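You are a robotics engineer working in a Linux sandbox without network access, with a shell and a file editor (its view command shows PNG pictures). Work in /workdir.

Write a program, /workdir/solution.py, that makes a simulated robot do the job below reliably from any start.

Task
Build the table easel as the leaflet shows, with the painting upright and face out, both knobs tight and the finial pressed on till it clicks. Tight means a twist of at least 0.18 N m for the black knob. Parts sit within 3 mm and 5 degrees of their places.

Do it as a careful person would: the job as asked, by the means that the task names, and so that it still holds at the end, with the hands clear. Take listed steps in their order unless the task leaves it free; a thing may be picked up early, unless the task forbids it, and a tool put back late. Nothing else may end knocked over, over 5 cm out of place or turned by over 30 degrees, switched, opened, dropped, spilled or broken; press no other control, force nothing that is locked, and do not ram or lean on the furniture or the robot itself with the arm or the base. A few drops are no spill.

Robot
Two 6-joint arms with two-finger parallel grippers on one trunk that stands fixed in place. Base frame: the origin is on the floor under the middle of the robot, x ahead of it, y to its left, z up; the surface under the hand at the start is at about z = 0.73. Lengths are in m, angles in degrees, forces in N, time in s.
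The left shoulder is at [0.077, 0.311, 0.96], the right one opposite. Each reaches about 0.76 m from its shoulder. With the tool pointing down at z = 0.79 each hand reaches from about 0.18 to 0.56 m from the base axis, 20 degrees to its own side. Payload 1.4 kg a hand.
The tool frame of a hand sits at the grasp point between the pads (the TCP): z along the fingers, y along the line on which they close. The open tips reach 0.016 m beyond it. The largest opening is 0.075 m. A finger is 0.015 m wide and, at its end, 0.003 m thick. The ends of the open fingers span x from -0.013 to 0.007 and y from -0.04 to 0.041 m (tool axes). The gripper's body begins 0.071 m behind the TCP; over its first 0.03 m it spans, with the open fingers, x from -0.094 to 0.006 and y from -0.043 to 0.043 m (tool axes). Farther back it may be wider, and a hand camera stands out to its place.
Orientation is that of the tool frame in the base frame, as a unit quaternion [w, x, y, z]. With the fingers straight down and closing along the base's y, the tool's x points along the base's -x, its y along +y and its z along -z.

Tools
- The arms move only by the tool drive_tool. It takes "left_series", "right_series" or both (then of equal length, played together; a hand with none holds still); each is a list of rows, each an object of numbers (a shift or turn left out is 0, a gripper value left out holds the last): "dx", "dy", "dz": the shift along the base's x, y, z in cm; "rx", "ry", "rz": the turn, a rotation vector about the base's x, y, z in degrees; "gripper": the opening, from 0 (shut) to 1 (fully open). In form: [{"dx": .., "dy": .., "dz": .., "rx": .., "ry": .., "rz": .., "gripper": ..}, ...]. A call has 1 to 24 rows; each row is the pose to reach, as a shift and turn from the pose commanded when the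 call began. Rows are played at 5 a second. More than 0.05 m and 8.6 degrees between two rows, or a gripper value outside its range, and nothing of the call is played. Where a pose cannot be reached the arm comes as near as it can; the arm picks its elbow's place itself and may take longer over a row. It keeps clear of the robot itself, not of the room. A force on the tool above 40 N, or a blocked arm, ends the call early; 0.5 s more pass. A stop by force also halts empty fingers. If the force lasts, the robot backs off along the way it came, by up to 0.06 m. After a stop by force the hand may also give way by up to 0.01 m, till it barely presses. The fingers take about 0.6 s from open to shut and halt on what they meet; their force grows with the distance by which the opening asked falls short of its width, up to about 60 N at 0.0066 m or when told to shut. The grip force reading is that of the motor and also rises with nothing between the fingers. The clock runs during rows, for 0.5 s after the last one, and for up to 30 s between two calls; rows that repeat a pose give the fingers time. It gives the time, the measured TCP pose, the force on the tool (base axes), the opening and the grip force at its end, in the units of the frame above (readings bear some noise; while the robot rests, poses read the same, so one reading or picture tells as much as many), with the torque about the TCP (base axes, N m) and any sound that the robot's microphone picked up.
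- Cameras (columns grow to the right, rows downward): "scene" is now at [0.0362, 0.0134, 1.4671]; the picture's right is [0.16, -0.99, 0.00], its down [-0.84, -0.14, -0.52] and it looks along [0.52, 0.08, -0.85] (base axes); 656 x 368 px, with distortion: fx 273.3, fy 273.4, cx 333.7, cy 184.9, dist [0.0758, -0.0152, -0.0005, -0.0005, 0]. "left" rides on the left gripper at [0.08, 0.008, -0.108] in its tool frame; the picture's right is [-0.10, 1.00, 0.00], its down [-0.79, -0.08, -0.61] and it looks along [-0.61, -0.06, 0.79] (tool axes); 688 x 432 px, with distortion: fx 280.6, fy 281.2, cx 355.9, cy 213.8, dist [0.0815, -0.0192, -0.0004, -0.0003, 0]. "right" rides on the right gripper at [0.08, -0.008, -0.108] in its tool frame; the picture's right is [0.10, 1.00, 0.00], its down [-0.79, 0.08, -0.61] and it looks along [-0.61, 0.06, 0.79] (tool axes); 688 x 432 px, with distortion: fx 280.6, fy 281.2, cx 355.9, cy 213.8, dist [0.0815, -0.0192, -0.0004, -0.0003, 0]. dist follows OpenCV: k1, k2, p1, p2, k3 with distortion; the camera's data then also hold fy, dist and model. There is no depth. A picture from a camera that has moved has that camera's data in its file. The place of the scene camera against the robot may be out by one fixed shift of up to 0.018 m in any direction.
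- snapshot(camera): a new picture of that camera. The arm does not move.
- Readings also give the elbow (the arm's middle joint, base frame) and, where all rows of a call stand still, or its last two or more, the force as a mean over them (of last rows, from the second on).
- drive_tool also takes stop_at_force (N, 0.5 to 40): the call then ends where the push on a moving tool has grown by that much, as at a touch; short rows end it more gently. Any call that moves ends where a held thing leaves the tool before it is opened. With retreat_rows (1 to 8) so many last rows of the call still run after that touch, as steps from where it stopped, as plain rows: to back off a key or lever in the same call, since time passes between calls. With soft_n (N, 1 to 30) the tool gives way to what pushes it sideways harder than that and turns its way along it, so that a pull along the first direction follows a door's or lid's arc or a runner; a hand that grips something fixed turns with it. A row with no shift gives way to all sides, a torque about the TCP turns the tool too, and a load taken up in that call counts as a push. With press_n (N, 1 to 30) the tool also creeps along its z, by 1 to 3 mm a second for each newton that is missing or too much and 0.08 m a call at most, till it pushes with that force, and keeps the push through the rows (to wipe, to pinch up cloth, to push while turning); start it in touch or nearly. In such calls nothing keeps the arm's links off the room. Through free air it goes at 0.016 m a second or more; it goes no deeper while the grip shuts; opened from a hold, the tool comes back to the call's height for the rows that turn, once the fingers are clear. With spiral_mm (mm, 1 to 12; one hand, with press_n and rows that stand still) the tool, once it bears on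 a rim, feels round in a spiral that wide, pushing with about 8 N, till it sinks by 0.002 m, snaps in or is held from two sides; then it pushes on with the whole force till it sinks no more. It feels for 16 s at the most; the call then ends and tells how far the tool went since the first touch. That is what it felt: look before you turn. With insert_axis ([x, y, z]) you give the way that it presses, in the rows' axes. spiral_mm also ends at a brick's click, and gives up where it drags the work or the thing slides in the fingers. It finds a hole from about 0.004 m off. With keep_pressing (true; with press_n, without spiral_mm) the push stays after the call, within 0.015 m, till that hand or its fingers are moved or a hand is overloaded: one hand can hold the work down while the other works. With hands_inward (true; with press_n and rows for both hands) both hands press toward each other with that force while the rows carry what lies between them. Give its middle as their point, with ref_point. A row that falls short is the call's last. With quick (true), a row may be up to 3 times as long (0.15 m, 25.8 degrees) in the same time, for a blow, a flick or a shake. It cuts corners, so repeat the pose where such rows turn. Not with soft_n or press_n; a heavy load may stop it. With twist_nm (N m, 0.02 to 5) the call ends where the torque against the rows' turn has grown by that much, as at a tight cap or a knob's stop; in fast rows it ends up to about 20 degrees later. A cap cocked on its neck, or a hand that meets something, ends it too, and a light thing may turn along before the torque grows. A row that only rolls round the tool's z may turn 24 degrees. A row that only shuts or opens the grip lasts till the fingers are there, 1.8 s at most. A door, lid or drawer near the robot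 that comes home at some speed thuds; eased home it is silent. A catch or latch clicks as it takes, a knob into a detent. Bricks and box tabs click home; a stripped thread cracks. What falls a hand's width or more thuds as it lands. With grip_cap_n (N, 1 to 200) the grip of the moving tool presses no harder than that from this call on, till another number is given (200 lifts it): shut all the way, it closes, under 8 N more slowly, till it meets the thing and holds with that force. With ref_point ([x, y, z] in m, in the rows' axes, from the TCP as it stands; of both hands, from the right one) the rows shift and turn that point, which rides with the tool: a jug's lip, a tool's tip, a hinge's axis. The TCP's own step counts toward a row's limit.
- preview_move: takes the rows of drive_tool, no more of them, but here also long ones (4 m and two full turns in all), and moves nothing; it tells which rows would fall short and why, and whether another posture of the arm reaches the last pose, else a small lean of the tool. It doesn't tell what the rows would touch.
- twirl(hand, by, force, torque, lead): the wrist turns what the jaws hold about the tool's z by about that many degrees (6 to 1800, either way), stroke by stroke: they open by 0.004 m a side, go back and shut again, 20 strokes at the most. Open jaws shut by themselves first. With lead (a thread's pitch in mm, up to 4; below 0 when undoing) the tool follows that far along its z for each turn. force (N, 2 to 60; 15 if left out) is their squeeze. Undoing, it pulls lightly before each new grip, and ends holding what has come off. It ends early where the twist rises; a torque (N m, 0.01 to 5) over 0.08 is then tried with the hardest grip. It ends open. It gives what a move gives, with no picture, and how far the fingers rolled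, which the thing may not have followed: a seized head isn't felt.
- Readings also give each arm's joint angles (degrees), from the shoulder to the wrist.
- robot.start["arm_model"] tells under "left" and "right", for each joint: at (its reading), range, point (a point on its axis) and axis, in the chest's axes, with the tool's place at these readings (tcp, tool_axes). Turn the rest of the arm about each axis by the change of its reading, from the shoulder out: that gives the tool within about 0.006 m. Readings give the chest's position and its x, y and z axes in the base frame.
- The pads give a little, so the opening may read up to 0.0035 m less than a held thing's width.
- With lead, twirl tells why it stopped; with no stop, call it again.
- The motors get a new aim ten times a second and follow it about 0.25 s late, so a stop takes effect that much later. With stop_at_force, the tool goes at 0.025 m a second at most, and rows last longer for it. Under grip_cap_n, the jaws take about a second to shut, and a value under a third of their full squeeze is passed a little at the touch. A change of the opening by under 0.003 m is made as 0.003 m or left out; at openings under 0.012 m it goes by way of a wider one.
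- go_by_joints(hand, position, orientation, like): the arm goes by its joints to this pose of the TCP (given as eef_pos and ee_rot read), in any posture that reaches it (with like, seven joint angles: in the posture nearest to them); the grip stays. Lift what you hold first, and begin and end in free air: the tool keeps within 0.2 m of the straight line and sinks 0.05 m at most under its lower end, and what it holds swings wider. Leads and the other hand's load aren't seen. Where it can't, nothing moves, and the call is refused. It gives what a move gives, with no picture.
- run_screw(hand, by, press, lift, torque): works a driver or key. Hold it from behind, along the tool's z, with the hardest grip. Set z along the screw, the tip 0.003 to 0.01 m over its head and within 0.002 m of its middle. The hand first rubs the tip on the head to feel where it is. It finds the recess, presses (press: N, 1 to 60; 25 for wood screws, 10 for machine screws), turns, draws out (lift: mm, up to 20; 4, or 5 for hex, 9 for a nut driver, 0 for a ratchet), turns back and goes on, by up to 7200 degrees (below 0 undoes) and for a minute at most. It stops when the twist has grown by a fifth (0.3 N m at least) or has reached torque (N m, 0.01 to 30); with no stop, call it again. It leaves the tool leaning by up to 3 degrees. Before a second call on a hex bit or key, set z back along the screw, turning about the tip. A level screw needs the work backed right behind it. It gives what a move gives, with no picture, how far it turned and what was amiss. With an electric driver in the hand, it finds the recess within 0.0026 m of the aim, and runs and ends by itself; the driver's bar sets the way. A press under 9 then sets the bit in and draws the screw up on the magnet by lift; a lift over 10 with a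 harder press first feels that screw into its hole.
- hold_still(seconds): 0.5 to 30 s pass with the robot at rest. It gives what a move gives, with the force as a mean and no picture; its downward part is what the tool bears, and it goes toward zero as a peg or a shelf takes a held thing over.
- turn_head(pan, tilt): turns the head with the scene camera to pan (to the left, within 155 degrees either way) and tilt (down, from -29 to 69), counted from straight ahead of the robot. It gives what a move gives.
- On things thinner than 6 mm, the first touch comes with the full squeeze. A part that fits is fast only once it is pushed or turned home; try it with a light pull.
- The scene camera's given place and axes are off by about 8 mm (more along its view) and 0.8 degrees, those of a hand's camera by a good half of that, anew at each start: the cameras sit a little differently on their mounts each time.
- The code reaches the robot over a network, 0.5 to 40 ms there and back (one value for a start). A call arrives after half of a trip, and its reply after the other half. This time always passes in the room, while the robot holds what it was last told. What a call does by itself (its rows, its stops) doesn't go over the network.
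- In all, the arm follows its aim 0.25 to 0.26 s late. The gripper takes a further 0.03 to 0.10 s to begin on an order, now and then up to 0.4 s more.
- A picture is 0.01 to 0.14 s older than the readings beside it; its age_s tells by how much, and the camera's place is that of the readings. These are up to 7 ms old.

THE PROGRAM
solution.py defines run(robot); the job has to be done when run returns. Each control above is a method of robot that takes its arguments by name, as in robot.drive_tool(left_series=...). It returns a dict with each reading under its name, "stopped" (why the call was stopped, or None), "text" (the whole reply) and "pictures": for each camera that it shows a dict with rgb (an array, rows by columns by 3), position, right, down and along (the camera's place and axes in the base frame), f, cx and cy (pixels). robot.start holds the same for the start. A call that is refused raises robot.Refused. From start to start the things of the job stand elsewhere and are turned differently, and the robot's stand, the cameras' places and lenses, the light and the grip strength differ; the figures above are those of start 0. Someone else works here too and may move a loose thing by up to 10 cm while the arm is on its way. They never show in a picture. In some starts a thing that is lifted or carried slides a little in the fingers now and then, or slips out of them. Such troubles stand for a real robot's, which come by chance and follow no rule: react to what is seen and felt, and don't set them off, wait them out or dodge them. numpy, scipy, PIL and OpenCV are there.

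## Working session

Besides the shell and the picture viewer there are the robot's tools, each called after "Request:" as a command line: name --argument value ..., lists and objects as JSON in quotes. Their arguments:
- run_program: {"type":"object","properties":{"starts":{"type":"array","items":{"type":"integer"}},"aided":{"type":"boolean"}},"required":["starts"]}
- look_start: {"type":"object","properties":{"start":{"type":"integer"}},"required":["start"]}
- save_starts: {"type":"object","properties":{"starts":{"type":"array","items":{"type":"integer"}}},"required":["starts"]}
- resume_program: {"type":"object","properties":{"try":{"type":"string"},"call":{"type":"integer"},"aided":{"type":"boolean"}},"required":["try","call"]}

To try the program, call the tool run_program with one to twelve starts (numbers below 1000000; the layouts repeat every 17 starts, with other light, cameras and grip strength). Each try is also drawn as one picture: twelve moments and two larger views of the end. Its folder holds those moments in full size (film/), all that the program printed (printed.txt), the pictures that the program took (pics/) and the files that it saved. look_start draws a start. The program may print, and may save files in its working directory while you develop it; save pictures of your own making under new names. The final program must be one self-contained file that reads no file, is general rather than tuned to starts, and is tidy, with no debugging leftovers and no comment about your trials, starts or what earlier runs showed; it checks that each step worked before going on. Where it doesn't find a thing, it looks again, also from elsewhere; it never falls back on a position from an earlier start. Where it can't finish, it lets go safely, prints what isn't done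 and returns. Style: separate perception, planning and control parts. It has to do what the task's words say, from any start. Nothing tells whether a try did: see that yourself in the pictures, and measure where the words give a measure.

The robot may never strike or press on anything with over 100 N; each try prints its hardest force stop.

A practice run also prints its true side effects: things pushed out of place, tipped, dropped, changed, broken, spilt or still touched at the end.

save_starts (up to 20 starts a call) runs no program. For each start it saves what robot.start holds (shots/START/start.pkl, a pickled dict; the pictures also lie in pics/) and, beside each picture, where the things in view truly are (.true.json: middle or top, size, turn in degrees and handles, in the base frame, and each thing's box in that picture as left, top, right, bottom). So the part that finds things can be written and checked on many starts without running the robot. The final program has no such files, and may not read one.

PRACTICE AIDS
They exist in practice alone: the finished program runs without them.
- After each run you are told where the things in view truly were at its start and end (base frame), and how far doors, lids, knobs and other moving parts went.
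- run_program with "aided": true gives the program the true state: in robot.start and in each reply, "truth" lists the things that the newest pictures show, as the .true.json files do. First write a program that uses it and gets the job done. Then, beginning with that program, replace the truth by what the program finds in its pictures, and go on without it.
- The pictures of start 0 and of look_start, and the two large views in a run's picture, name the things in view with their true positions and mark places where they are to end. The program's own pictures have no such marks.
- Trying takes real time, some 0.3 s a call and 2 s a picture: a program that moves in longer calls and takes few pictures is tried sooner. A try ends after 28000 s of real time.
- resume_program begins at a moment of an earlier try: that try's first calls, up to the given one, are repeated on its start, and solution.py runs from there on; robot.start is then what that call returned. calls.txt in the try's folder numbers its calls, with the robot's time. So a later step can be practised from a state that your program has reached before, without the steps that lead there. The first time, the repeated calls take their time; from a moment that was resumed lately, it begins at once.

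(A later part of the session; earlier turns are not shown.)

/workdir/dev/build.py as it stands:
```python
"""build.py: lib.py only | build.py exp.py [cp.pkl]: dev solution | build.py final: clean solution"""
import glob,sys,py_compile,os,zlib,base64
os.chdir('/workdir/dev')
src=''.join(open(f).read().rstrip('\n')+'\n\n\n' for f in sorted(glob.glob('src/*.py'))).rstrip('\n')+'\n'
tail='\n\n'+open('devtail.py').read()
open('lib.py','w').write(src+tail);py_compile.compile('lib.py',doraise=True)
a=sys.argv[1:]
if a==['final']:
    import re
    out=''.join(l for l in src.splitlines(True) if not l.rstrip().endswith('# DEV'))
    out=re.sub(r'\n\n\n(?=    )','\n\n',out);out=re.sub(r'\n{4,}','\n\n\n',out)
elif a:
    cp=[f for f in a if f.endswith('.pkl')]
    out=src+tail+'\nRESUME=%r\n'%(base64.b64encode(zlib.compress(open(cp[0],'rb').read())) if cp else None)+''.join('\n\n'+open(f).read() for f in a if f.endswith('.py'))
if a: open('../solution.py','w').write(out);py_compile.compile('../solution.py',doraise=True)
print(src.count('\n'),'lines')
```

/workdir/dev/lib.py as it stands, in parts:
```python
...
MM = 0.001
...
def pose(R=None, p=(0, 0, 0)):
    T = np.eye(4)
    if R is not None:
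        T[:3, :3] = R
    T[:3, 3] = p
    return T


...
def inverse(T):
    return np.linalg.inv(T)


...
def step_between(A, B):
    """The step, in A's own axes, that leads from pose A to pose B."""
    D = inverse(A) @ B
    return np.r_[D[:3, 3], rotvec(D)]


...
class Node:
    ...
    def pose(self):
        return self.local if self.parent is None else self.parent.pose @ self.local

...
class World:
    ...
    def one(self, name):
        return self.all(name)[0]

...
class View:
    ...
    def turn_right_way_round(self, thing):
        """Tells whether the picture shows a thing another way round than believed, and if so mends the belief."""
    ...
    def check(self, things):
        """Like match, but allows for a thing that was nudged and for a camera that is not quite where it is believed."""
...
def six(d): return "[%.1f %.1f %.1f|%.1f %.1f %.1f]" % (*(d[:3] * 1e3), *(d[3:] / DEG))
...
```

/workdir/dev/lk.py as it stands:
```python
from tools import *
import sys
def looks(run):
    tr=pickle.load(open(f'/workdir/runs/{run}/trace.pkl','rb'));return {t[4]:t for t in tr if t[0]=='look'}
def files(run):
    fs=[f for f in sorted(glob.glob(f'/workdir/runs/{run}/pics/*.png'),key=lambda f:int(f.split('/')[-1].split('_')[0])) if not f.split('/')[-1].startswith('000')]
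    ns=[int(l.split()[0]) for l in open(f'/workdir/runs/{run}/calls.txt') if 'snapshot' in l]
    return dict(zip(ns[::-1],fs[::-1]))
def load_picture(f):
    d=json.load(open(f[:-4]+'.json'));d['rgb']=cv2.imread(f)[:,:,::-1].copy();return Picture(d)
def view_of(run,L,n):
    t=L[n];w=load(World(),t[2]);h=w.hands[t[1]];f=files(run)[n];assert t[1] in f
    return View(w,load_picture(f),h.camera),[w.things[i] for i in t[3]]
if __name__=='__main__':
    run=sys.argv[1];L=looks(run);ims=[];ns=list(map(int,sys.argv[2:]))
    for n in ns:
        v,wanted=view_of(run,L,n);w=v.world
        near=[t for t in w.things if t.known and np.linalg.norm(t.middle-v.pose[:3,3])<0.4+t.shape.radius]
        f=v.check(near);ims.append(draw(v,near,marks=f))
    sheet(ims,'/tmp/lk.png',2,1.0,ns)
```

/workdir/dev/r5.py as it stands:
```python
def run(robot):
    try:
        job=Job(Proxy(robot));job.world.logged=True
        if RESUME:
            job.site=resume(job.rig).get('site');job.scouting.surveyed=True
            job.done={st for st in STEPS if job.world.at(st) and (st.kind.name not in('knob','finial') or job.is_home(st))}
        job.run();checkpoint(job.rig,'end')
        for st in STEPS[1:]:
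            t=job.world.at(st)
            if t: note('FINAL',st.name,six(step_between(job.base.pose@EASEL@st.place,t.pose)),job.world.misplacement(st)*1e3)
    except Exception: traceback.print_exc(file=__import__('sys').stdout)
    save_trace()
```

```bash
cd /workdir/dev; cat sv2.py; cat > rp1.py <<'EOF'
"""replays check() on recorded looks; prints big jumps and leads"""
from lk import *
for run in sys.argv[1:]:
    L=looks(run);t0=time.time();bad=collections.Counter();n_=0
    for n in sorted(L)[::3]:
        v,wanted=view_of(run,L,n);w=v.world
        b=[inverse(v.pose)@t.pose for t in wanted]
        f=v.check([t for t in w.things if t in wanted or t.known and np.linalg.norm(t.middle-v.pose[:3,3])<0.4+t.shape.radius]);n_+=1
        for t,T in zip(wanted,b):
            d=step_between(T,inverse(v.pose)@t.pose)
            if np.linalg.norm(d[:3])>7*MM: print(run,n,t.kind.name,six(d),f.get(t))
            if f.get(t)==0: bad[t.kind.name]+=1
            if not t.parent and len(t.other_ways):
                r=v.turn_right_way_round(t)
                if r: print('SWITCH',n,t.kind.name)
    print(run,n_,'looks',dict(bad),'%.0fs'%(time.time()-t0))
EOF
python rp1.py 031_start39
```

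```text
"""sv2.py RUN...: replays the survey's pictures through the finder"""
from sv import *
def replay(run):
    L=looks(run);fs=files(run);w=World();ns=sorted(L);st=pickle.load(open(f'/workdir/shots/{int(run.split("start")[1])%17}/start.pkl','rb'))
    d=L[ns[0]][2]
    for k,h in w.hands.items():
        w.arm_moved(h,PARKED.copy(),np.zeros(6));h.lens=Lens.__new__(Lens);h.lens.__dict__.update(d['hands'][k][4])
    P=load_picture(next(f for n,f in sorted(fs.items()) if 'scene' in f));w.put(w.head,P.stated_pose,spread((10,10,13),0.6));F=Finder(w);F.find_flat_things(View(w,P,w.head))
    last=int(sorted(glob.glob(f'/workdir/runs/{run}/cp*.pkl'))[0][-8:-4])
    for n in ns:
        if n>last: break
        for k,h in w.hands.items():
            q,cf,h.opening,_,_=L[n][2]['hands'][k];w.arm_moved(h,q,cf)
        h=w.hands[L[n][1]];v=View(w,load_picture(fs[n]),h.camera)
        if w.doubt(h.camera,h)[1,1]>(0.4*MM)**2: v.match_fingers()
        F.keep(v,v.check([t for t in w.things if t.known and np.linalg.norm(t.middle-v.pose[:3,3])<0.4+t.shape.radius]))
    return w,F
if __name__=='__main__':
    ims=[]
    for run in sys.argv[1:]:
        w,F=replay(run);t0=time.time();print(F.find_parts(0.62),'%.0f s'%(time.time()-t0));compare(w,int(run.split('start')[1]))
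        w.clutter=Clutter.seen_in(F.shots[:1],w.things[:0]+[t for t in w.things if t.kind.lies_flat]).raised();ims.append(clutter_picture(w))
        w.clutter=Clutter.seen_in(F.shots,w.things);ims.append(clutter_picture(w))
    sheet(ims,'/tmp/cl.png',2,1.0)
   0.0   leads mast [-0.2]
031_start39 328 ledge [0.1 14.9 3.4|0.5 0.1 0.1] 0.7118877107831525
   0.0   leads knob [2.6]
   0.0   leads finial [9.3]
   0.0   leads finial [5.6]
031_start39 1120 painting [-5.5 -2.7 -6.3|-0.9 3.2 -0.4] 0.694650287290064
031_start39 1120 ledge [-25.2 -13.2 -2.2|0.2 1.7 -8.8] 0.6560469515241891
031_start39 106 looks {'peg': 1, 'painting': 3, 'holder': 1, 'upright': 2} 41s
```

```bash
cd /workdir/dev; python sv2.py 031_start37 031_start42 2>&1 | cut -c1-420; python - <<'EOF'
from lk import *
run='031_start39';L=looks(run)
for n in (308,):
    v,wanted=view_of(run,L,n);w=v.world;b=inverse(v.pose)@w.one('base').pose
    f=v.check([t for t in w.things if t in wanted or t.known and np.linalg.norm(t.middle-v.pose[:3,3])<0.4+t.shape.radius])
    print(six(step_between(b,inverse(v.pose)@w.one('base').pose)),{t.kind.name:round(float(m),2) for t,m in f.items()})
EOF
```

```text
   0.0   find easel ([0.425, 0.171], 179, 4.14)
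   0.0   find board ([0.55, -0.089], 87, 0.78)
   0.0   find tray ([0.551, 0.452], 95, 0.58)
   0.0   find upright 564,309 0.76/36; upright 560,363 0.76/34; mast 556,419 0.73/32; rail 578,525 0.70/31; upright 555,419 0.67/32; ledge 622,644 0.69/28; mast 564,309 0.66/34; mast 561,363 0.66/34; painting 546,-202 0.65/37; rail 620,651 0.66/28; upright 611,313 0.62/32; rail 526,310 0.60/33; holder 653,-38 0.64/40; mast 610,312 0.54/31; rail 527,361 0.56/31; knob 603,20 0.70/41; knob 618,-116 0.69/33; ledge 536,34
   0.0   find painting 545,-202 0.65/36; peg 458,3 0.69/33; holder 653,-38 0.64/40; peg 634,-36 0.62/37; peg 674,-40 0.60/39; peg 654,-18 0.57/39; collar 511,-88 0.64/31; finial 638,-33 0.54/38; collar 530,-157 0.56/26;
   0.0   find peg 455,-46 0.68/30; collar 530,-157 0.65/27; finial 443,-243 0.58/26;
   0.0   find finial 443,-242 0.58/25;
[array([ 0.44, -0.24,  0.74])] 78 s
   [15.  0. -0.] upright 0,1,-0 t90/90; upright -0,0,-0 t90/90; mast 1,0,-0 t90/90; peg 0,0,-0 t90/90; peg 1,1,0 t90/90; ledge -0,-1,0 t0/0; painting 1,-1,0 t0/0; holder 1,0,-0 t180/180; rail 0,0,-0 t0/0; collar 0,-0,0 t0/0; collar 0,-0,1 t0/0; knob 1,0,-0 t0/0; knob 1,-0,-0 t0/0; finial MISSING
   0.0   find easel ([0.467, 0.073], -86, 3.54)
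   0.0   find board ([0.539, -0.217], 87, 0.74)
   0.0   find tray ([0.573, 0.363], -95, 0.6)
[1.6 0.0 -0.0|-0.0 -0.0 -0.1] {'upright': 0.86, 'mast': 0.89, 'tray': 0.9, 'ledge': 0.93, 'base': 0.56}
```

```bash
cd /workdir/dev; sed -n '/^class Picture/,/^class Samples/p' src/d_edges.py | head -90; grep -c "look" ../runs/031_start42/log.txt; grep -n "STEP\|SETBACK" ../runs/031_start42/log.txt | head
```

```text
class Picture(Lens):
    def __init__(self, data):
        super().__init__(data)
        self.rgb = np.asarray(data["rgb"])
        axes = Rotation.from_matrix(np.c_[data["right"], data["down"], data["along"]])
        self.stated_pose = pose(axes.as_matrix(), data["position"])
        self.blocked = np.zeros((self.height, self.width), bool)
        self._evidence = {}

    @staticmethod
    def read(image, pixels):
        """The image's values at an n x m x 2 array of pixel positions."""
        pixels = pixels.astype(np.float32)
        return cv2.remap(image, pixels[..., 0], pixels[..., 1], cv2.INTER_LINEAR,
                         borderMode=cv2.BORDER_REPLICATE)

    def slopes(self):
        """Relative changes of brightness and hue per pixel, along columns and rows."""
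        light = cv2.GaussianBlur((self.rgb.astype(np.float32) / 255) ** EDGE_GAMMA, (0, 0), 0.6)
        colour = cv2.transform(light, np.array([[0.33, 0.5, 0.17], [0.9, -0.9, 0], [0.3, 0.3, -0.6]]))
        level = cv2.GaussianBlur(colour[..., 0], (0, 0), 4.0)[..., None] + 0.2 ** EDGE_GAMMA
        return [cv2.Scharr(colour, cv2.CV_32F, *d) / (32 * EDGE_GAMMA * level) for d in ((1, 0), (0, 1))]

    def edge_maps(self):
        """For each of some directions, how clearly (0 to 255) an edge with that normal crosses each pixel."""
        dx, dy = self.slopes
        xx, xy, yy = (cv2.GaussianBlur(np.einsum("ijk,ijk->ij", a, b), (0, 0), 0.7) for a, b in ((dx, dx), (dx, dy), (dy, dy)))
        maps = []
        for k in range(DIRECTIONS):
            c, s = math.cos(k * math.pi / DIRECTIONS), math.sin(k * math.pi / DIRECTIONS)
            across = np.maximum(c * c * xx + 2 * c * s * xy + s * s * yy, 0)
            strength = np.maximum(np.sqrt(across) - 1.3 * np.sqrt(np.maximum(xx + yy - across, 0)), 0)
            maps.append((255 * strength / (strength + 0.04)).astype(np.uint8))
        return maps

    def evidence(self, slack):
        """The edge maps, spread by `slack` pixels, and under them the colour maps: one array."""
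        if slack not in self._evidence:
            size = 2 * slack + 1
            edges = [cv2.blur(cv2.dilate(m, np.ones((size, size))), (size, size)) if slack else m for m in self.edge_maps]
            maps = np.array(edges + [cv2.blur(m, (size, size)) for m in self.colour_maps])
            maps[:, [0, -1]] = maps[:, :, [0, -1]] = UNSEEN_EVIDENCE
            maps[:, self.blocked] = UNSEEN_EVIDENCE
            self._evidence[slack] = maps
        return self._evidence[slack]

    def evidence_at(self, index, layer, slack):
        return self.evidence(slack).ravel().take(layer * (self.height * self.width) + index) * np.float32(1 / 255)

    def colour_agreement(self, skin):
        return self.colour_maps.reshape(len(COLOURS), -1)[skin.colour, self.index_of(skin.pixel)] / 255

    def block(self, placed):
        self.blocked = grown(self.silhouette(placed), 2)
        self._evidence = {}

    def colour_maps(self):
        return colour_maps(self.rgb)


EDGE_GAMMA = 1.5
PROFILE_STEP = 0.5
DIRECTIONS = 8
UNSEEN_EVIDENCE = 51


def grown(mask, steps):
    return cv2.dilate(mask.astype(np.uint8), np.ones((2 * steps + 1,) * 2)) > 0


def direction_of(normal):
    return np.round(np.arctan2(normal[..., 1], normal[..., 0]) / math.pi * DIRECTIONS).astype(int) % DIRECTIONS


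class Samples:
112
1:   0.0 STEP base
60: 145.4 SETBACK the ledge was not found
61: 145.4 STEP base
107: 246.6 SETBACK the ledge was not found
108: 246.6 STEP base
154: 337.0 SETBACK the ledge was not found
155: 337.0 STEP base
203: 445.5 SETBACK the ledge was not found
204: 445.5 STEP base
252: 544.0 SETBACK the ledge was not found
```

```bash
cd /workdir/dev; python build.py r5.py
```

```text
3867 lines
```

Request:
run_program --starts '[37,42,28,44]' --aided true

```text
start 37: the program ran to its end; ended at 1009 s after 476 calls; force stops 0; side effects: none; picture: runs/032_start37/film.png
truly, at the start (base frame, m): easel base middle [0.412, 0.157, 0.756], turned 179.0 degrees; easel upright middle [0.549, 0.309, 0.752], turned -86.0 degrees; stop peg middle [0.443, 0.003, 0.749], turned -94.0 degrees; brass collar middle [0.496, -0.089, 0.74], turned 161.0 degrees; easel upright middle [0.545, 0.363, 0.752], turned -86.0 degrees; stop peg middle [0.439, -0.047, 0.749], turned -94.0 degrees; brass collar middle [0.515, -0.158, 0.74], turned -119.0 degrees; easel mast middle [0.541, 0.419, 0.752], turned -86.0 degrees; easel ledge middle [0.608, 0.645, 0.74], turned 0.0 degrees; top rail middle [0.563, 0.525, 0.751], turned 159.0 degrees; landscape painting middle [0.53, -0.203, 0.791], turned 176.0 degrees; canvas holder middle [0.637, -0.039, 0.746], turned 86.0 degrees; black knob middle [0.588, 0.02, 0.744], turned -49.0 degrees; black knob middle [0.602, -0.116, 0.744], turned -71.0 degrees; walnut finial middle [0.427, -0.244, 0.743], turned -26.0 degrees; red team shirt middle [0.516, -0.389, 0.765], its own corners (two of the hem, then the upper outer ends) [[0.436, -0.383, 0.732], [0.515, -0.363, 0.731], [0.534, -0.487, 0.731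], [0.456, -0.316, 0.733]], the middle of its top edge [0.608, -0.441, 0.732], 18% lying open
truly, at the end (base frame, m): easel base middle [0.281, 0.121, 0.756], turned 179.0 degrees; easel upright middle [0.214, 0.097, 0.869], turned 179.0 degrees; stop peg middle [0.215, 0.111, 0.799], turned -94.0 degrees; brass collar middle [0.496, -0.09, 0.74], turned 161.0 degrees; easel upright middle [0.346, 0.096, 0.869], turned -1.0 degrees; stop peg middle [0.347, 0.109, 0.799], turned -174.0 degrees; brass collar middle [0.515, -0.158, 0.74], turned -119.0 degrees; easel mast middle [0.28, 0.096, 0.87], turned 179.0 degrees; easel ledge middle [0.589, 0.724, 0.737], turned 10.0 degrees; top rail middle [0.563, 0.525, 0.751], turned 159.0 degrees; landscape painting middle [0.53, -0.203, 0.791], turned 176.0 degrees; canvas holder middle [0.637, -0.04, 0.746], turned 86.0 degrees; black knob middle [0.588, 0.02, 0.744], turned -49.0 degrees; black knob middle [0.603, -0.116, 0.744], turned -71.0 degrees; walnut finial middle [0.428, -0.244, 0.743], turned -27.0 degrees; red team shirt middle [0.516, -0.389, 0.765], its own corners (two of the hem, then the upper outer ends) [[0.436, -0.383, 0.732], [0.515, -0.363, 0.731], [0.534, -0.487, 0.731], [0.456, -0.316, 0.733]], the middle of its top edge [0.608, -0.441, 0.732], 18% lying open
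right upright: the upright slipped out of the fingers
right upright: the left arm did not get where it was sent
right upright: the upright seems to be out of reach
right peg: the base is not where it was
ledge: the ledge slipped out of the fingers
ledge: the ledge seems to be out of reach
ledge: the ledge seems to be out of reach
ledge: the ledge seems to be out of reach
ledge: the ledge seems to be out of reach
ledge: the ledge seems to be out of reach
ledge: the ledge seems to be out of reach
Giving up: the ledge seems to be out of reach
Not done: ledge, painting, holder, rail, left collar, right collar, left knob, right knob, finial

start 42: the program ran to its end; ended at 1167 s after 491 calls; force stops 0; side effects: none; picture: runs/032_start42/film.png
truly, at the start (base frame, m): easel base middle [0.454, 0.078, 0.756], turned -86.0 degrees; easel upright middle [0.551, 0.234, 0.752], turned -95.0 degrees; stop peg middle [0.429, -0.101, 0.749], turned -93.0 degrees; brass collar middle [0.546, -0.258, 0.74], turned -66.0 degrees; easel upright middle [0.556, 0.288, 0.752], turned -95.0 degrees; stop peg middle [0.426, -0.15, 0.749], turned -93.0 degrees; brass collar middle [0.4, -0.275, 0.74], turned 33.0 degrees; easel mast middle [0.562, 0.343, 0.752], turned -95.0 degrees; easel ledge middle [0.615, 0.541, 0.75], turned -51.0 degrees; top rail middle [0.561, 0.407, 0.751], turned -5.0 degrees; landscape painting middle [0.519, -0.305, 0.791], turned 177.0 degrees; canvas holder middle [0.624, -0.14, 0.746], turned 87.0 degrees; black knob middle [0.467, -0.256, 0.744], turned 7.0 degrees; black knob middle [0.406, -0.19, 0.744], turned 98.0 degrees; walnut finial middle [0.4, -0.324, 0.747], turned -121.0 degrees; fittings board middle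 [0.524, -0.205, 0.745], turned -93.0 degrees
truly, at the end (base frame, m): easel base middle [0.414, 0.09, 0.756], turned -168.0 degrees; easel upright middle [0.484, 0.079, 0.869], turned -168.0 degrees; stop peg middle [0.481, 0.092, 0.799], turned -168.0 degrees; brass collar middle [0.546, -0.258, 0.74], turned -66.0 degrees; easel upright middle [0.355, 0.051, 0.869], turned -168.0 degrees; stop peg middle [0.352, 0.064, 0.799], turned -161.0 degrees; brass collar middle [0.4, -0.275, 0.74], turned 33.0 degrees; easel mast middle [0.42, 0.065, 0.87], turned -168.0 degrees; easel ledge middle [0.579, 0.562, 0.749], turned -44.0 degrees; top rail middle [0.561, 0.407, 0.751], turned -5.0 degrees; landscape painting middle [0.519, -0.305, 0.791], turned 177.0 degrees; canvas holder middle [0.624, -0.14, 0.746], turned 87.0 degrees; black knob middle [0.467, -0.256, 0.744], turned 7.0 degrees; black knob middle [0.406, -0.19, 0.744], turned 98.0 degrees; walnut finial middle [0.4, -0.324, 0.747], turned -124.0 degrees; shipping label middle [0.383, 0.661, 0.805], turned -90.0 degrees
ledge: the ledge had to be pushed within reach
ledge: the ledge was not found
ledge: the ledge was not found
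ledge: the ledge was not found
ledge: the ledge was not found
ledge: the ledge was not found
ledge: the ledge was not found
Giving up: the ledge was not found
Not done: ledge, painting, holder, rail, left collar, right collar, left knob, right knob, finial

start 28: the program ran to its end; ended at 2605 s after 1206 calls; force stops 0; side effects: none; picture: runs/032_start28/film.png
truly, at the start (base frame, m): easel base middle [0.544, 0.04, 0.756], turned -88.0 degrees; easel upright middle [0.577, 0.199, 0.752], turned -89.0 degrees; stop peg middle [0.483, -0.159, 0.749], turned -90.0 degrees; brass collar middle [0.54, -0.229, 0.74], turned -132.0 degrees; easel upright middle [0.576, 0.253, 0.752], turned -89.0 degrees; stop peg middle [0.483, -0.209, 0.749], turned -90.0 degrees; brass collar middle [0.56, -0.292, 0.74], turned -147.0 degrees; easel mast middle [0.577, 0.309, 0.752], turned -89.0 degrees; easel ledge middle [0.635, 0.444, 0.753], turned 173.0 degrees; top rail middle [0.57, 0.372, 0.751], turned 1.0 degrees; landscape painting middle [0.583, -0.359, 0.791], turned 180.0 degrees; canvas holder middle [0.68, -0.189, 0.746], turned 90.0 degrees; black knob middle [0.545, -0.407, 0.742], turned -81.0 degrees; black knob middle [0.635, -0.27, 0.744], turned 77.0 degrees; walnut finial middle [0.636, -0.319, 0.747], turned 141.0 degrees; shipping label middle [0.433, 0.611, 0.805], turned -90.0 degrees
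truly, at the end (base frame, m): easel base middle [0.409, -0.085, 0.756], turned -97.0 degrees; easel upright middle [0.425, -0.153, 0.869], turned 83.0 degrees; stop peg middle [0.428, -0.021, 0.799], turned -95.0 degrees; brass collar middle [0.462, -0.026, 0.979], turned 40.0 degrees; easel upright middle [0.441, -0.023, 0.869], turned 83.0 degrees; stop peg middle [0.411, -0.152, 0.799], turned 68.0 degrees; brass collar middle [0.446, -0.156, 0.979], turned 41.0 degrees; easel mast middle [0.433, -0.088, 0.87], turned -97.0 degrees; easel ledge middle [0.416, -0.086, 0.815], turned -97.0 degrees; top rail middle [0.452, -0.091, 0.968], turned 83.0 degrees; landscape painting middle [0.418, -0.088, 0.874], turned -97.0 degrees; canvas holder middle [0.437, -0.089, 0.931], turned -97.0 degrees; black knob middle [0.464, -0.026, 0.992], turned 10.0 degrees; black knob middle [0.448, -0.156, 0.992], turned 138.0 degrees; walnut finial middle [0.458, -0.091, 1.001], turned 105.0 degrees; shipping label middle [0.433, 0.611, 0.805], turned -90.0 degrees
right peg: the peg is not where it was
right peg: the peg is not where it was
painting: the painting is not at its place
painting: the painting is not at its place
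painting: the left arm did not get where it was sent
painting: the left arm did not get where it was sent
painting: the left arm did not get where it was sent
painting: the left arm did not get where it was sent
painting: the left arm did not get where it was sent
left knob: the left knob does not take the thread
left knob: the base is not where it was
left peg: no hand can reach the left peg
right knob: the knob is not where it was
left peg: the left peg does not slide
Not done: painting

start 44: the program ran to its end; ended at 1960 s after 990 calls; force stops 0; side effects: none; picture: runs/032_start44/film.png
truly, at the start (base frame, m): easel base middle [0.473, 0.02, 0.756], turned 100.0 degrees; easel upright middle [0.589, 0.195, 0.752], turned -87.0 degrees; stop peg middle [0.483, -0.159, 0.749], turned -90.0 degrees; brass collar middle [0.424, -0.219, 0.734], turned 77.0 degrees; easel upright middle [0.586, 0.249, 0.752], turned -87.0 degrees; stop peg middle [0.483, -0.209, 0.749], turned -90.0 degrees; brass collar middle [0.434, -0.329, 0.739], turned 78.0 degrees; easel mast middle [0.584, 0.305, 0.752], turned -87.0 degrees; easel ledge middle [0.654, 0.487, 0.751], turned -167.0 degrees; top rail middle [0.617, 0.381, 0.751], turned -174.0 degrees; landscape painting middle [0.583, -0.359, 0.791], turned 180.0 degrees; canvas holder middle [0.68, -0.189, 0.746], turned 90.0 degrees; black knob middle [0.608, -0.231, 0.744], turned -62.0 degrees; black knob middle [0.585, -0.296, 0.744], turned -48.0 degrees; walnut finial middle [0.633, -0.319, 0.747], turned 91.0 degrees; shipping label middle [0.433, 0.611, 0.805], turned -90.0 degrees
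truly, at the end (base frame, m): easel base middle [0.3, -0.062, 0.756], turned 168.0 degrees; easel upright middle [0.23, -0.073, 0.869], turned -12.0 degrees; stop peg middle [0.362, -0.087, 0.799], turned -18.0 degrees; easel upright middle [0.359, -0.1, 0.869], turned 169.0 degrees; easel mast middle [0.294, -0.087, 0.87], turned 168.0 degrees; easel ledge middle [0.298, -0.069, 0.815], turned 168.0 degrees; top rail middle [0.29, -0.104, 0.968], turned 168.0 degrees; landscape painting middle [0.297, -0.071, 0.874], turned 168.0 degrees; canvas holder middle [0.293, -0.09, 0.93], turned 168.0 degrees; black knob middle [0.225, -0.095, 0.992], turned 18.0 degrees; black knob middle [0.354, -0.122, 0.992], turned 77.0 degrees; walnut finial middle [0.289, -0.111, 1.001], turned 157.0 degrees; shipping label middle [0.433, 0.611, 0.805], turned -90.0 degrees; label feeder middle [0.459, 0.611, 0.767], turned -90.0 degrees; red team shirt middle [0.566, -0.539, 0.765], its own corners (two of the hem, then the upper outer ends) [[0.486, -0.533, 0.732], [0.565, -0.513, 0.731], [0.584, -0.637, 0.731], [0.506, -0.466, 0.733]], the middle of its top edge [0.658, -0.591, 0.732], 18% lying open; ribbed parts board middle [0.578, 0.323, 0.737], turned -87.0 degrees
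left peg: the left peg does not slide
The easel is built.
```

```bash
cd /workdir/runs; for s in 28 44; do echo == $s; grep "LOOK AT\|nudged\|TRUE\|SETBACK\|FINAL\|STEP" 032_start$s/log.txt | sed -n '/STEP ledge/,$p' | cut -c1-170; done
```

```text
== 28
 687.3 STEP ledge
 740.3 STEP painting
 740.3   TRUE #368 [0.43, 0.03] 168.0 ('peg', [66, 0, 22])
 765.7   TRUE #380 [0.43, 0.03] 168.0 ('painting', [0, -11, 353]) ('peg', [66, 0, 22])
 768.9   TRUE #381 [0.43, 0.03] 168.0 ('peg', [66, 0, 22])
 770.8   TRUE #384 [0.43, 0.03] 168.0
 787.1   TRUE #395 [0.43, 0.03] 168.0 ('peg', [-66, 0, 22]) ('peg', [66, 0, 22])
 793.7   TRUE #398 [0.43, 0.03] 168.0 ('painting', [0, -24, 95]) ('peg', [-66, 0, 22]) ('peg', [66, 0, 22])
 796.1   TRUE #399 [0.43, 0.03] 168.0 ('painting', [0, -15, 96]) ('peg', [-66, 1, 22]) ('peg', [66, 0, 22])
 796.1 SETBACK the painting is not at its place
 796.1 STEP painting
 796.1 LOOK AT painting [ 1.71  2.1  -0.49]
 816.6 SETBACK the painting is not at its place
 816.6 STEP painting
 834.6 LOOK AT painting [ 0.74  3.69 -0.43]
 840.0   TRUE #422 [0.43, 0.03] 168.0 ('painting', [0, -15, 96]) ('peg', [66, 0, 22])
 844.6   TRUE #425 [0.431, 0.03] 168.0 ('painting', [-4, -17, 97]) ('peg', [65, 0, 26])
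 845.4   TRUE #426 [0.43, 0.03] 168.0 ('painting', [-3, -16, 96]) ('peg', [64, -1, 24])
 846.7   TRUE #427 [0.43, 0.03] 168.0 ('painting', [0, -16, 95]) ('peg', [66, 0, 22])
 846.7 SETBACK the left arm did not get where it was sent
 846.7 STEP painting
 853.8   TRUE #431 [0.43, 0.03] 168.0 ('painting', [0, -16, 95]) ('peg', [-66, 1, 22]) ('peg', [66, 0, 22])
 861.2   TRUE #434 [0.43, 0.03] 168.0 ('painting', [0, -16, 95]) ('peg', [66, 0, 22])
 861.2 LOOK AT painting [ 0.81  3.87 -0.61]
 870.4   TRUE #439 [0.43, 0.03] 168.0 ('painting', [-2, -15, 95]) ('peg', [65, 0, 23])
 872.7 SETBACK the left arm did not get where it was sent
 872.7 STEP painting
 876.3   TRUE #444 [0.43, 0.03] 168.0 ('painting', [-1, -16, 95]) ('peg', [-66, 1, 22]) ('peg', [66, 0, 22])
 881.7 LOOK AT painting [-0.47  3.18 -0.31]
 888.5   TRUE #449 [0.43, 0.029] 168.0 ('painting', [0, -13, 97]) ('peg', [-66, 1, 23]) ('peg', [65, 0, 23])
 891.0   TRUE #451 [0.43, 0.03] 168.0 ('painting', [0, -15, 96]) ('peg', [-66, 1, 21]) ('peg', [66, 1, 22])
 891.0 SETBACK the left arm did not get where it was sent
 891.0 STEP painting
 906.7 LOOK AT painting [ 0.3   2.42 -0.74]
 921.8 SETBACK the left arm did not get where it was sent
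 921.8 STEP painting
 933.9 LOOK AT painting [ 1.9   2.4  -0.49]
 950.6 SETBACK the left arm did not get where it was sent
 950.6 STEP holder
 957.6   TRUE #486 [0.43, 0.03] 168.0 ('painting', [-1, -15, 96])
1015.2   TRUE #517 [0.43, 0.03] 168.0 ('painting', [0, -15, 96]) ('peg', [-66, 1, 21])
1027.1 STEP rail
1069.8 STEP left collar
1081.8   TRUE #561 [0.43, 0.03] 168.0 ('painting', [-1, -15, 96])
1111.8 STEP right collar
1142.1   TRUE #600 [0.43, 0.03] 168.0 ('painting', [0, -15, 96]) ('peg', [65, 1, 22])
1146.1   TRUE #604 [0.43, 0.03] 168.0 ('painting', [0, -15, 96])
1148.3   TRUE #607 [0.43, 0.03] 168.0 ('painting', [-1, -15, 96]) ('peg', [65, 1, 22])
1152.1   TRUE #611 [0.43, 0.03] 168.0 ('painting', [-1, -15, 96])
1157.0   TRUE #613 [0.43, 0.03] 168.0 ('painting', [-1, -15, 96]) ('peg', [-67, 1, 21])
1163.5 LOOK AT left peg [ 0.31 -0.09  1.74]
1163.5 STEP left peg
1176.3 LOOK AT left peg [0.04 0.24 1.41]
1193.2   TRUE #631 [0.43, 0.03] 168.0 ('painting', [0, -15, 96]) ('peg', [-67, 1, 22]) ('peg', [65, 1, 22])
1193.2   nudged: rest 2.3 -> 1.7, advance -3.9 -> 0.2, pushed 0.6
1195.4   nudged: rest 1.7 -> 0.7, advance 0.2 -> 0.2, pushed 1.0
1205.8 LOOK AT right peg [ 0.1  -0.02  2.95]
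1205.8 STEP right peg
1205.8 LOOK AT right peg [ 0.1  -0.02  2.95]
1218.7   nudged: rest 5.8 -> 0.1, advance -6.2 -> -1.3, pushed 4.4
1222.4 STEP left knob
1263.8   TRUE #668 [0.43, 0.03] 168.0 ('painting', [0, -15, 96])
1284.5   TRUE #678 [0.402, -0.089] -93.0 ('painting', [1, -16, 95])
1287.5   TRUE #679 [0.4, -0.091] -92.0 ('painting', [1, -15, 96])
1329.5   TRUE #695 [0.4, -0.091] -92.0 ('painting', [1, -15, 96]) ('peg', [-66, 2, 21]) ('peg', [66, 0, 22])
1338.2   TRUE #698 [0.4, -0.091] -92.0 ('painting', [1, -15, 96])
1417.9   TRUE #727 [0.4, -0.091] -92.0 ('painting', [1, -15, 96]) ('peg', [-66, 2, 21])
1437.5   TRUE #735 [0.4, -0.091] -92.0 ('painting', [1, -15, 96])
1442.5   TRUE #737 [0.4, -0.091] -92.0 ('painting', [1, -15, 96]) ('peg', [-66, 2, 21])
1450.1   TRUE #739 [0.4, -0.091] -92.0 ('painting', [1, -15, 96])
1472.3   TRUE #749 [0.4, -0.091] -92.0 ('painting', [1, -15, 96]) ('peg', [66, 0, 22])
1479.8   TRUE #752 [0.4, -0.091] -92.0 ('painting', [1, -15, 96])
1485.7 SETBACK the left knob does not take the thread
1485.7 STEP left knob
1485.7 SETBACK the base is not where it was
1485.7 STEP left knob
1521.7   TRUE #770 [0.4, -0.091] -92.0 ('painting', [1, -15, 96]) ('peg', [66, 0, 22])
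1528.5   TRUE #773 [0.4, -0.091] -92.0 ('painting', [1, -15, 96])
1626.3   TRUE #806 [0.402, -0.089] -93.0 ('painting', [2, -16, 95])
1642.9   TRUE #810 [0.402, -0.09] -93.0 ('painting', [0, -16, 95])
1661.6   TRUE #815 [0.405, -0.087] -95.0 ('painting', [0, -16, 95])
1674.7   TRUE #819 [0.407, -0.086] -96.0 ('painting', [1, -16, 95])
1817.3   TRUE #864 [0.409, -0.085] -97.0 ('painting', [0, -16, 95])
1835.1   TRUE #874 [0.409, -0.085] -97.0 ('painting', [0, -16, 95]) ('peg', [-65, 4, 22]) ('peg', [66, 0, 22])
1843.8   TRUE #878 [0.409, -0.085] -97.0 ('painting', [0, -16, 95]) ('peg', [-65, 4, 22])
1843.8 LOOK AT left peg [1.23 0.39 3.51]
1843.8 STEP left peg
1843.8 LOOK AT left peg [1.23 0.39 3.51]
1843.8 SETBACK no hand can reach the left peg
1843.8 STEP left peg
1851.7   TRUE #883 [0.409, -0.085] -97.0 ('painting', [0, -16, 95]) ('peg', [-65, 4, 22]) ('peg', [66, 0, 22])
1861.8   TRUE #886 [0.409, -0.085] -97.0 ('painting', [0, -16, 95]) ('peg', [-65, 4, 22])
1865.2   TRUE #888 [0.409, -0.085] -97.0 ('painting', [0, -16, 95]) ('peg', [-65, 4, 22]) ('peg', [66, 0, 22])
1865.2 LOOK AT left peg [0.76 0.49 3.89]
1872.2   TRUE #891 [0.409, -0.085] -97.0 ('painting', [0, -16, 95]) ('peg', [-65, 4, 22])
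1880.3   nudged: rest 4.9 -> 4.5, advance -5.5 -> -0.0, pushed 0.4
1882.3   TRUE #897 [0.409, -0.085] -97.0 ('painting', [1, -16, 95]) ('peg', [-66, 1, 22])
1882.3   nudged: rest 4.5 -> 1.6, advance -0.0 -> -0.0, pushed 2.9
1884.0   nudged: rest 1.6 -> 1.6, advance -0.0 -> 0.0, pushed 0.0
1885.6   nudged: rest 1.6 -> 0.6, advance 0.0 -> 0.0, pushed 0.9
1896.8   TRUE #903 [0.409, -0.085] -97.0 ('painting', [1, -16, 95]) ('peg', [66, 0, 22])
1906.3   TRUE #906 [0.409, -0.085] -97.0 ('painting', [1, -16, 95]) ('peg', [-66, 0, 22]) ('peg', [66, 0, 22])
1906.3 LOOK AT right peg [ 1.13 -0.27  0.31]
1906.3 STEP right knob
1929.0 SETBACK the knob is not where it was
1929.0 STEP right knob
1941.1   TRUE #923 [0.409, -0.085] -97.0 ('painting', [1, -16, 95]) ('peg', [66, 0, 22])
1950.4   TRUE #926 [0.409, -0.085] -97.0 ('painting', [1, -16, 95])
1965.2   TRUE #931 [0.409, -0.085] -97.0 ('painting', [1, -16, 95]) ('peg', [-66, 0, 22]) ('peg', [66, 0, 22])
1973.3   TRUE #934 [0.409, -0.085] -97.0 ('painting', [1, -16, 95])
2177.2   TRUE #1015 [0.409, -0.085] -97.0 ('painting', [1, -15, 96]) ('peg', [-66, 2, 22])
2329.4   TRUE #1067 [0.409, -0.085] -97.0 ('painting', [1, -16, 95])
2336.8   TRUE #1070 [0.409, -0.085] -97.0 ('painting', [1, -16, 95]) ('peg', [-65, 3, 22]) ('peg', [66, 1, 22])
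2341.8 LOOK AT left peg [0.09 0.46 3.07]
2341.8 STEP left peg
2341.8 LOOK AT left peg [0.09 0.46 3.07]
2361.8   nudged: rest 4.0 -> 3.4, advance -5.3 -> -0.0, pushed 0.6
2363.6   nudged: rest 3.4 -> 2.7, advance -0.0 -> -0.0, pushed 0.7
2365.4   TRUE #1084 [0.409, -0.085] -97.0 ('painting', [2, -16, 95]) ('peg', [-66, 0, 22]) ('peg', [66, 1, 21])
2365.4   nudged: rest 2.7 -> 0.9, advance -0.0 -> 0.0, pushed 1.8
2367.0   nudged: rest 0.9 -> 0.9, advance 0.0 -> -0.4, pushed 0.0
2373.9   TRUE #1088 [0.409, -0.085] -97.0 ('painting', [2, -16, 95]) ('peg', [-66, -1, 22])
2373.9   nudged: rest 0.9 -> 0.7, advance -0.4 -> 2.4, pushed 0.1
2375.9   nudged: rest 0.7 -> 0.7, advance 2.4 -> 1.4, pushed 0.0
2378.1   nudged: rest 0.7 -> -0.5, advance 1.4 -> 1.7, pushed 1.3
2381.7 SETBACK the left peg does not slide
2381.7 STEP left peg
2392.0   TRUE #1097 [0.409, -0.085] -97.0 ('painting', [2, -16, 95]) ('peg', [-66, -1, 22]) ('peg', [66, 1, 21])
2403.6 LOOK AT right peg [ 1.06 -0.1   2.71]
2403.6 STEP right peg
2406.4 LOOK AT right peg [1.3  0.16 2.59]
2412.2   TRUE #1107 [0.409, -0.085] -97.0 ('painting', [2, -16, 95]) ('peg', [66, 1, 21])
2420.7   nudged: rest 3.8 -> 3.9, advance -5.3 -> 1.8, pushed 1.9
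2423.1   nudged: rest 3.9 -> 3.4, advance 1.8 -> 1.9, pushed 0.5
2425.2   TRUE #1116 [0.409, -0.085] -97.0 ('painting', [1, -16, 95]) ('peg', [66, -2, 22])
2425.2   nudged: rest 3.4 -> 0.2, advance 1.9 -> 1.8, pushed 3.2
2428.7 STEP finial
2483.1   TRUE #1144 [0.409, -0.085] -97.0 ('painting', [1, -16, 95])
2551.4   TRUE #1187 [0.409, -0.085] -97.0 ('painting', [2, -15, 96]) ('peg', [-66, 0, 22]) ('peg', [66, -1, 22])
2556.3 LOOK AT left peg [-0.49  0.5  -1.  ]
2577.5 LOOK AT right peg [ 0.48  0.99 -1.01]
2593.6 LOOK AT painting [ 0.96  0.67 -0.12]
2604.8 FINAL mast [0.4 0.7 0.7|-0.6 -0.2 -1.3] [-0.06  2.08  0.68]
2604.8 FINAL left upright [-0.0 1.4 1.5|-0.5 0.0 -1.4] [0.02 2.54 1.47]
2604.8 FINAL right upright [-0.3 -0.1 0.8|-0.5 -0.1 -1.1] [-0.56  1.07  0.85]
2604.8 FINAL left peg [-1.5 -0.1 3.1|0.3 1.7 0.0] [-1.55  1.32  1.14]
2604.8 FINAL right peg [-0.0 0.2 -0.5|0.1 1.8 -0.1] [ 0.4   1.02 -0.95]
2604.8 FINAL ledge [0.2 1.7 -0.3|0.6 0.1 -0.6] [ 0.5   0.5  -1.54]
2604.8 FINAL painting [1.5 1.9 -0.6|0.2 -0.4 -0.5] [ 0.96  0.67 -0.12]
2604.8 FINAL holder [-0.3 2.9 0.2|-1.2 0.6 -0.9] [ 0.03  0.24 -0.39]
2604.8 FINAL rail [-0.6 3.5 0.5|-0.2 0.2 -1.9] [-0.29  0.89 -0.57]
2604.8 FINAL left collar [-0.2 5.8 0.7|-0.4 -0.3 0.6] [-0.32  2.19 -0.71]
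2604.8 FINAL right collar [-0.8 2.1 0.6|-0.3 0.1 -0.1] [-0.02 -0.05 -0.28]
2604.8 FINAL left knob [0.3 3.9 2.2|0.2 0.3 -0.7] [0.12 0.16 0.75]
2604.8 FINAL right knob [-1.3 1.3 0.5|-0.3 0.0 -2.1] [-0.46 -0.94 -0.36]
2604.8 FINAL finial [-0.4 3.3 0.8|-0.5 0.1 -2.0] [ 0.06 -0.05  0.18]
== 44
 483.6 STEP ledge
 528.2   TRUE #288 [0.299, -0.062] 168.0 ('peg', [-67, -1, 22])
 553.4   TRUE #302 [0.299, -0.062] 168.0 ('peg', [65, 1, 22])
 577.2   TRUE #315 [0.299, -0.062] 168.0 ('peg', [-67, -1, 22])
 582.8   TRUE #317 [0.299, -0.062] 168.0 ('peg', [-67, -1, 22]) ('peg', [65, 1, 22])
 596.1 STEP painting
 630.1   TRUE #345 [0.299, -0.062] 168.0
 640.0   TRUE #354 [0.299, -0.062] 168.0 ('painting', [0, -15, 96])
 640.0 STEP holder
 709.0   TRUE #393 [0.299, -0.062] 168.0 ('painting', [0, -15, 96]) ('peg', [-67, 0, 22])
 712.9   TRUE #397 [0.299, -0.062] 168.0 ('painting', [0, -15, 96])
 719.3 STEP rail
 757.7   TRUE #422 [0.299, -0.062] 168.0 ('painting', [0, -15, 96]) ('peg', [-67, 0, 22])
 763.4   TRUE #424 [0.299, -0.062] 168.0 ('painting', [0, -15, 96]) ('peg', [-67, 0, 22]) ('peg', [66, 2, 22])
 784.7 STEP left collar
 795.9   TRUE #450 [0.299, -0.062] 168.0 ('painting', [0, -15, 96]) ('peg', [-67, 0, 22])
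 797.8   TRUE #452 [0.299, -0.062] 168.0 ('painting', [0, -15, 96])
 818.7   TRUE #464 [0.299, -0.062] 168.0 ('painting', [0, -15, 96]) ('peg', [-67, 0, 22])
 832.8 STEP right collar
 841.7   TRUE #481 [0.299, -0.062] 168.0 ('painting', [0, -15, 96])
 917.9   TRUE #524 [0.299, -0.062] 168.0 ('painting', [0, -15, 96]) ('peg', [-67, 0, 22])
 924.7   TRUE #527 [0.299, -0.062] 168.0 ('painting', [0, -15, 96]) ('peg', [-67, 0, 22]) ('peg', [66, 2, 22])
 928.5 LOOK AT left peg [-0.48  0.08  0.55]
 928.5 STEP left peg
 928.5 LOOK AT left peg [-0.48  0.08  0.55]
 934.0   TRUE #532 [0.299, -0.062] 168.0 ('painting', [0, -15, 96]) ('peg', [-67, 0, 22])
 940.8   nudged: rest 1.3 -> 1.5, advance -4.3 -> 0.4, pushed 0.6
 951.6   TRUE #543 [0.299, -0.062] 168.0 ('painting', [0, -15, 96]) ('peg', [-67, 0, 22]) ('peg', [66, 2, 22])
 951.6   nudged: rest 1.5 -> 1.1, advance 0.4 -> 0.2, pushed 0.0
 953.4   nudged: rest 1.1 -> 1.0, advance 0.2 -> 0.2, pushed 0.0
 955.4   nudged: rest 1.0 -> 1.0, advance 0.2 -> 0.3, pushed 0.6
 957.3   nudged: rest 1.0 -> 0.2, advance 0.3 -> -0.2, pushed 0.6
 962.9 LOOK AT right peg [-0.6  -0.29  1.37]
 962.9 STEP right peg
 962.9 LOOK AT right peg [-0.6  -0.29  1.37]
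 974.0   nudged: rest 4.8 -> -0.4, advance -6.8 -> -1.6, pushed 3.6
 977.4 STEP left knob
1023.0   TRUE #587 [0.299, -0.062] 168.0 ('painting', [0, -15, 96]) ('peg', [66, 2, 22])
1048.7   TRUE #599 [0.299, -0.062] 168.0 ('painting', [0, -15, 96])
1184.2   TRUE #643 [0.299, -0.062] 168.0 ('painting', [0, -15, 96]) ('peg', [-67, 1, 22]) ('peg', [66, 2, 22])
1314.8   TRUE #690 [0.299, -0.062] 168.0 ('painting', [0, -15, 96]) ('peg', [-66, 2, 21])
1325.6   TRUE #694 [0.299, -0.062] 168.0 ('painting', [0, -15, 96]) ('peg', [-66, 2, 21]) ('peg', [66, 2, 22])
1325.6 LOOK AT left peg [-0.01 -0.12  2.22]
1325.6 STEP left peg
1325.6 LOOK AT left peg [-0.01 -0.12  2.22]
1331.5   TRUE #697 [0.299, -0.062] 168.0 ('painting', [0, -15, 96]) ('peg', [-66, 2, 21])
1338.7   nudged: rest 3.3 -> 2.8, advance -6.3 -> -0.0, pushed 0.6
1340.5   nudged: rest 2.8 -> 2.3, advance -0.0 -> -0.0, pushed 0.5
1342.3   nudged: rest 2.3 -> 1.9, advance -0.0 -> 0.0, pushed 0.5
1348.5   nudged: rest 1.9 -> 1.4, advance 0.0 -> 0.3, pushed 0.5
1350.5   nudged: rest 1.4 -> 1.2, advance 0.3 -> 0.3, pushed 0.2
1357.4   TRUE #711 [0.299, -0.062] 168.0 ('painting', [0, -16, 95]) ('peg', [-67, 0, 22])
1357.4   TRUE #712 [0.299, -0.062] 168.0 ('painting', [0, -16, 95]) ('peg', [-67, 0, 22]) ('peg', [66, 2, 22])
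1357.4   nudged: rest 1.2 -> 1.6, advance 0.3 -> 0.9, pushed 0.1
1359.3   nudged: rest 1.6 -> 2.0, advance 0.9 -> 1.2, pushed 0.0
1362.7 SETBACK the left peg does not slide
1362.7 STEP left peg
1371.5 LOOK AT left peg [-0.28  0.27  0.74]
1382.6   nudged: rest 1.6 -> 0.4, advance -5.0 -> 0.0, pushed 1.2
1397.9 LOOK AT right peg [-0.13  0.32  1.3 ]
1397.9 STEP right peg
1397.9 LOOK AT right peg [-0.13  0.32  1.3 ]
1408.8   nudged: rest 2.0 -> 2.6, advance -4.7 -> 0.2, pushed 0.0
1410.8   nudged: rest 2.6 -> 2.0, advance 0.2 -> 0.9, pushed 1.4
1412.8   TRUE #746 [0.299, -0.062] 168.0 ('painting', [0, -15, 96]) ('peg', [-67, 1, 22]) ('peg', [65, 0, 22])
1412.8   nudged: rest 2.0 -> 0.1, advance 0.9 -> 0.5, pushed 1.8
1416.2 STEP right knob
1455.8   TRUE #769 [0.299, -0.062] 168.0 ('painting', [0, -15, 96])
1468.2   TRUE #776 [0.299, -0.062] 168.0 ('painting', [0, -15, 96]) ('peg', [65, 1, 22])
1696.3   TRUE #848 [0.299, -0.062] 168.0 ('painting', [0, -15, 96])
1759.5   TRUE #873 [0.299, -0.062] 168.0 ('painting', [0, -15, 96]) ('peg', [65, 1, 22])
1771.3   TRUE #878 [0.299, -0.062] 168.0 ('painting', [0, -15, 96]) ('peg', [-66, 3, 22]) ('peg', [65, 1, 22])
1771.3 LOOK AT left peg [-0.44  0.66  3.55]
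1771.3 STEP left peg
1771.3 LOOK AT left peg [-0.44  0.66  3.55]
1774.6   TRUE #881 [0.299, -0.062] 168.0 ('painting', [0, -15, 96]) ('peg', [-66, 3, 22])
1782.0   nudged: rest 4.5 -> 1.3, advance -5.1 -> -1.8, pushed 1.8
1784.1   nudged: rest 1.3 -> 3.3, advance -1.8 -> 0.7, pushed 0.0
1786.1   TRUE #890 [0.299, -0.062] 168.0 ('painting', [0, -16, 95]) ('peg', [-67, -1, 22])
1786.1   nudged: rest 3.3 -> 0.8, advance 0.7 -> 0.7, pushed 2.5
1787.7   nudged: rest 0.8 -> 0.2, advance 0.7 -> 0.7, pushed 0.5
1793.7   TRUE #894 [0.299, -0.062] 168.0 ('painting', [0, -16, 95]) ('peg', [65, 1, 22])
1797.9   TRUE #896 [0.299, -0.062] 168.0 ('painting', [0, -16, 95]) ('peg', [-67, -1, 22]) ('peg', [65, 1, 22])
1797.9 LOOK AT right peg [-0.1   0.3   0.56]
1797.9 STEP right peg
1797.9 LOOK AT right peg [-0.1   0.3   0.56]
1809.1   nudged: rest 1.5 -> 1.4, advance -4.2 -> 0.4, pushed 0.5
1810.9   nudged: rest 1.4 -> 1.3, advance 0.4 -> 0.6, pushed 0.2
1812.7   nudged: rest 1.3 -> 0.8, advance 0.6 -> 0.5, pushed 0.6
1814.5   nudged: rest 0.8 -> 0.6, advance 0.5 -> 0.7, pushed 0.6
1817.9 STEP finial
1825.9   TRUE #916 [0.299, -0.062] 168.0 ('painting', [0, -16, 95])
1851.9   TRUE #929 [0.299, -0.062] 168.0 ('painting', [0, -16, 95]) ('peg', [65, 0, 22])
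1869.5   TRUE #939 [0.299, -0.062] 168.0 ('painting', [0, -16, 95])
1921.2   TRUE #973 [0.3, -0.062] 168.0 ('painting', [1, -15, 96]) ('peg', [-66, 0, 22]) ('peg', [66, 1, 22])
1925.4   TRUE #975 [0.3, -0.062] 168.0 ('painting', [1, -15, 96]) ('peg', [-66, 0, 22])
1925.4 LOOK AT left peg [-0.36  0.65 -0.11]
1929.2   TRUE #977 [0.3, -0.062] 168.0 ('painting', [1, -15, 96]) ('peg', [-66, 0, 22]) ('peg', [66, 1, 22])
1932.6 LOOK AT right peg [ 0.01  0.11 -0.12]
1952.8 LOOK AT painting [ 0.37  0.93 -0.22]
1959.8 FINAL mast [-0.1 -0.1 0.3|-0.5 0.0 0.1] [0.05 0.93 0.26]
1959.8 FINAL left upright [0.0 0.1 0.1|-0.1 0.1 0.3] [0.29 0.44 0.11]
1959.8 FINAL right upright [0.1 -0.1 -0.1|-0.3 -0.0 0.0] [ 0.04  0.67 -0.05]
1959.8 FINAL left peg [-0.3 0.6 0.3|0.9 0.4 0.5] [-0.42  0.75 -0.01]
1959.8 FINAL right peg [0.1 0.2 0.1|-0.0 0.3 0.5] [ 0.01  0.15 -0.15]
1959.8 FINAL ledge [-0.1 0.6 -0.4|0.7 0.1 0.2] [-0.23 -0.09 -0.54]
1959.8 FINAL painting [0.5 0.8 -0.9|0.3 -0.1 -0.2] [ 0.37  0.93 -0.22]
1959.8 FINAL holder [0.4 2.0 -0.4|-0.1 0.1 -0.2] [ 0.23  0.55 -0.68]
1959.8 FINAL rail [0.7 1.8 0.2|-0.3 0.0 -0.4] [0.43 0.67 0.24]
1959.8 FINAL left collar [0.4 2.3 0.3|-0.4 0.2 0.0] [-0.1   1.59  0.22]
1959.8 FINAL right collar [-0.3 1.7 0.2|-0.5 -0.5 -0.4] [-0.3   0.38  0.23]
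1959.8 FINAL left knob [-0.1 1.6 0.4|0.1 0.6 -0.3] [-0.51  0.79  0.28]
1959.8 FINAL right knob [0.0 1.3 0.4|-0.2 0.1 -0.1] [-0.01 -0.11  0.43]
1959.8 FINAL finial [0.1 2.1 0.4|-0.2 0.3 0.1] [0.05 0.17 0.2 ]
```

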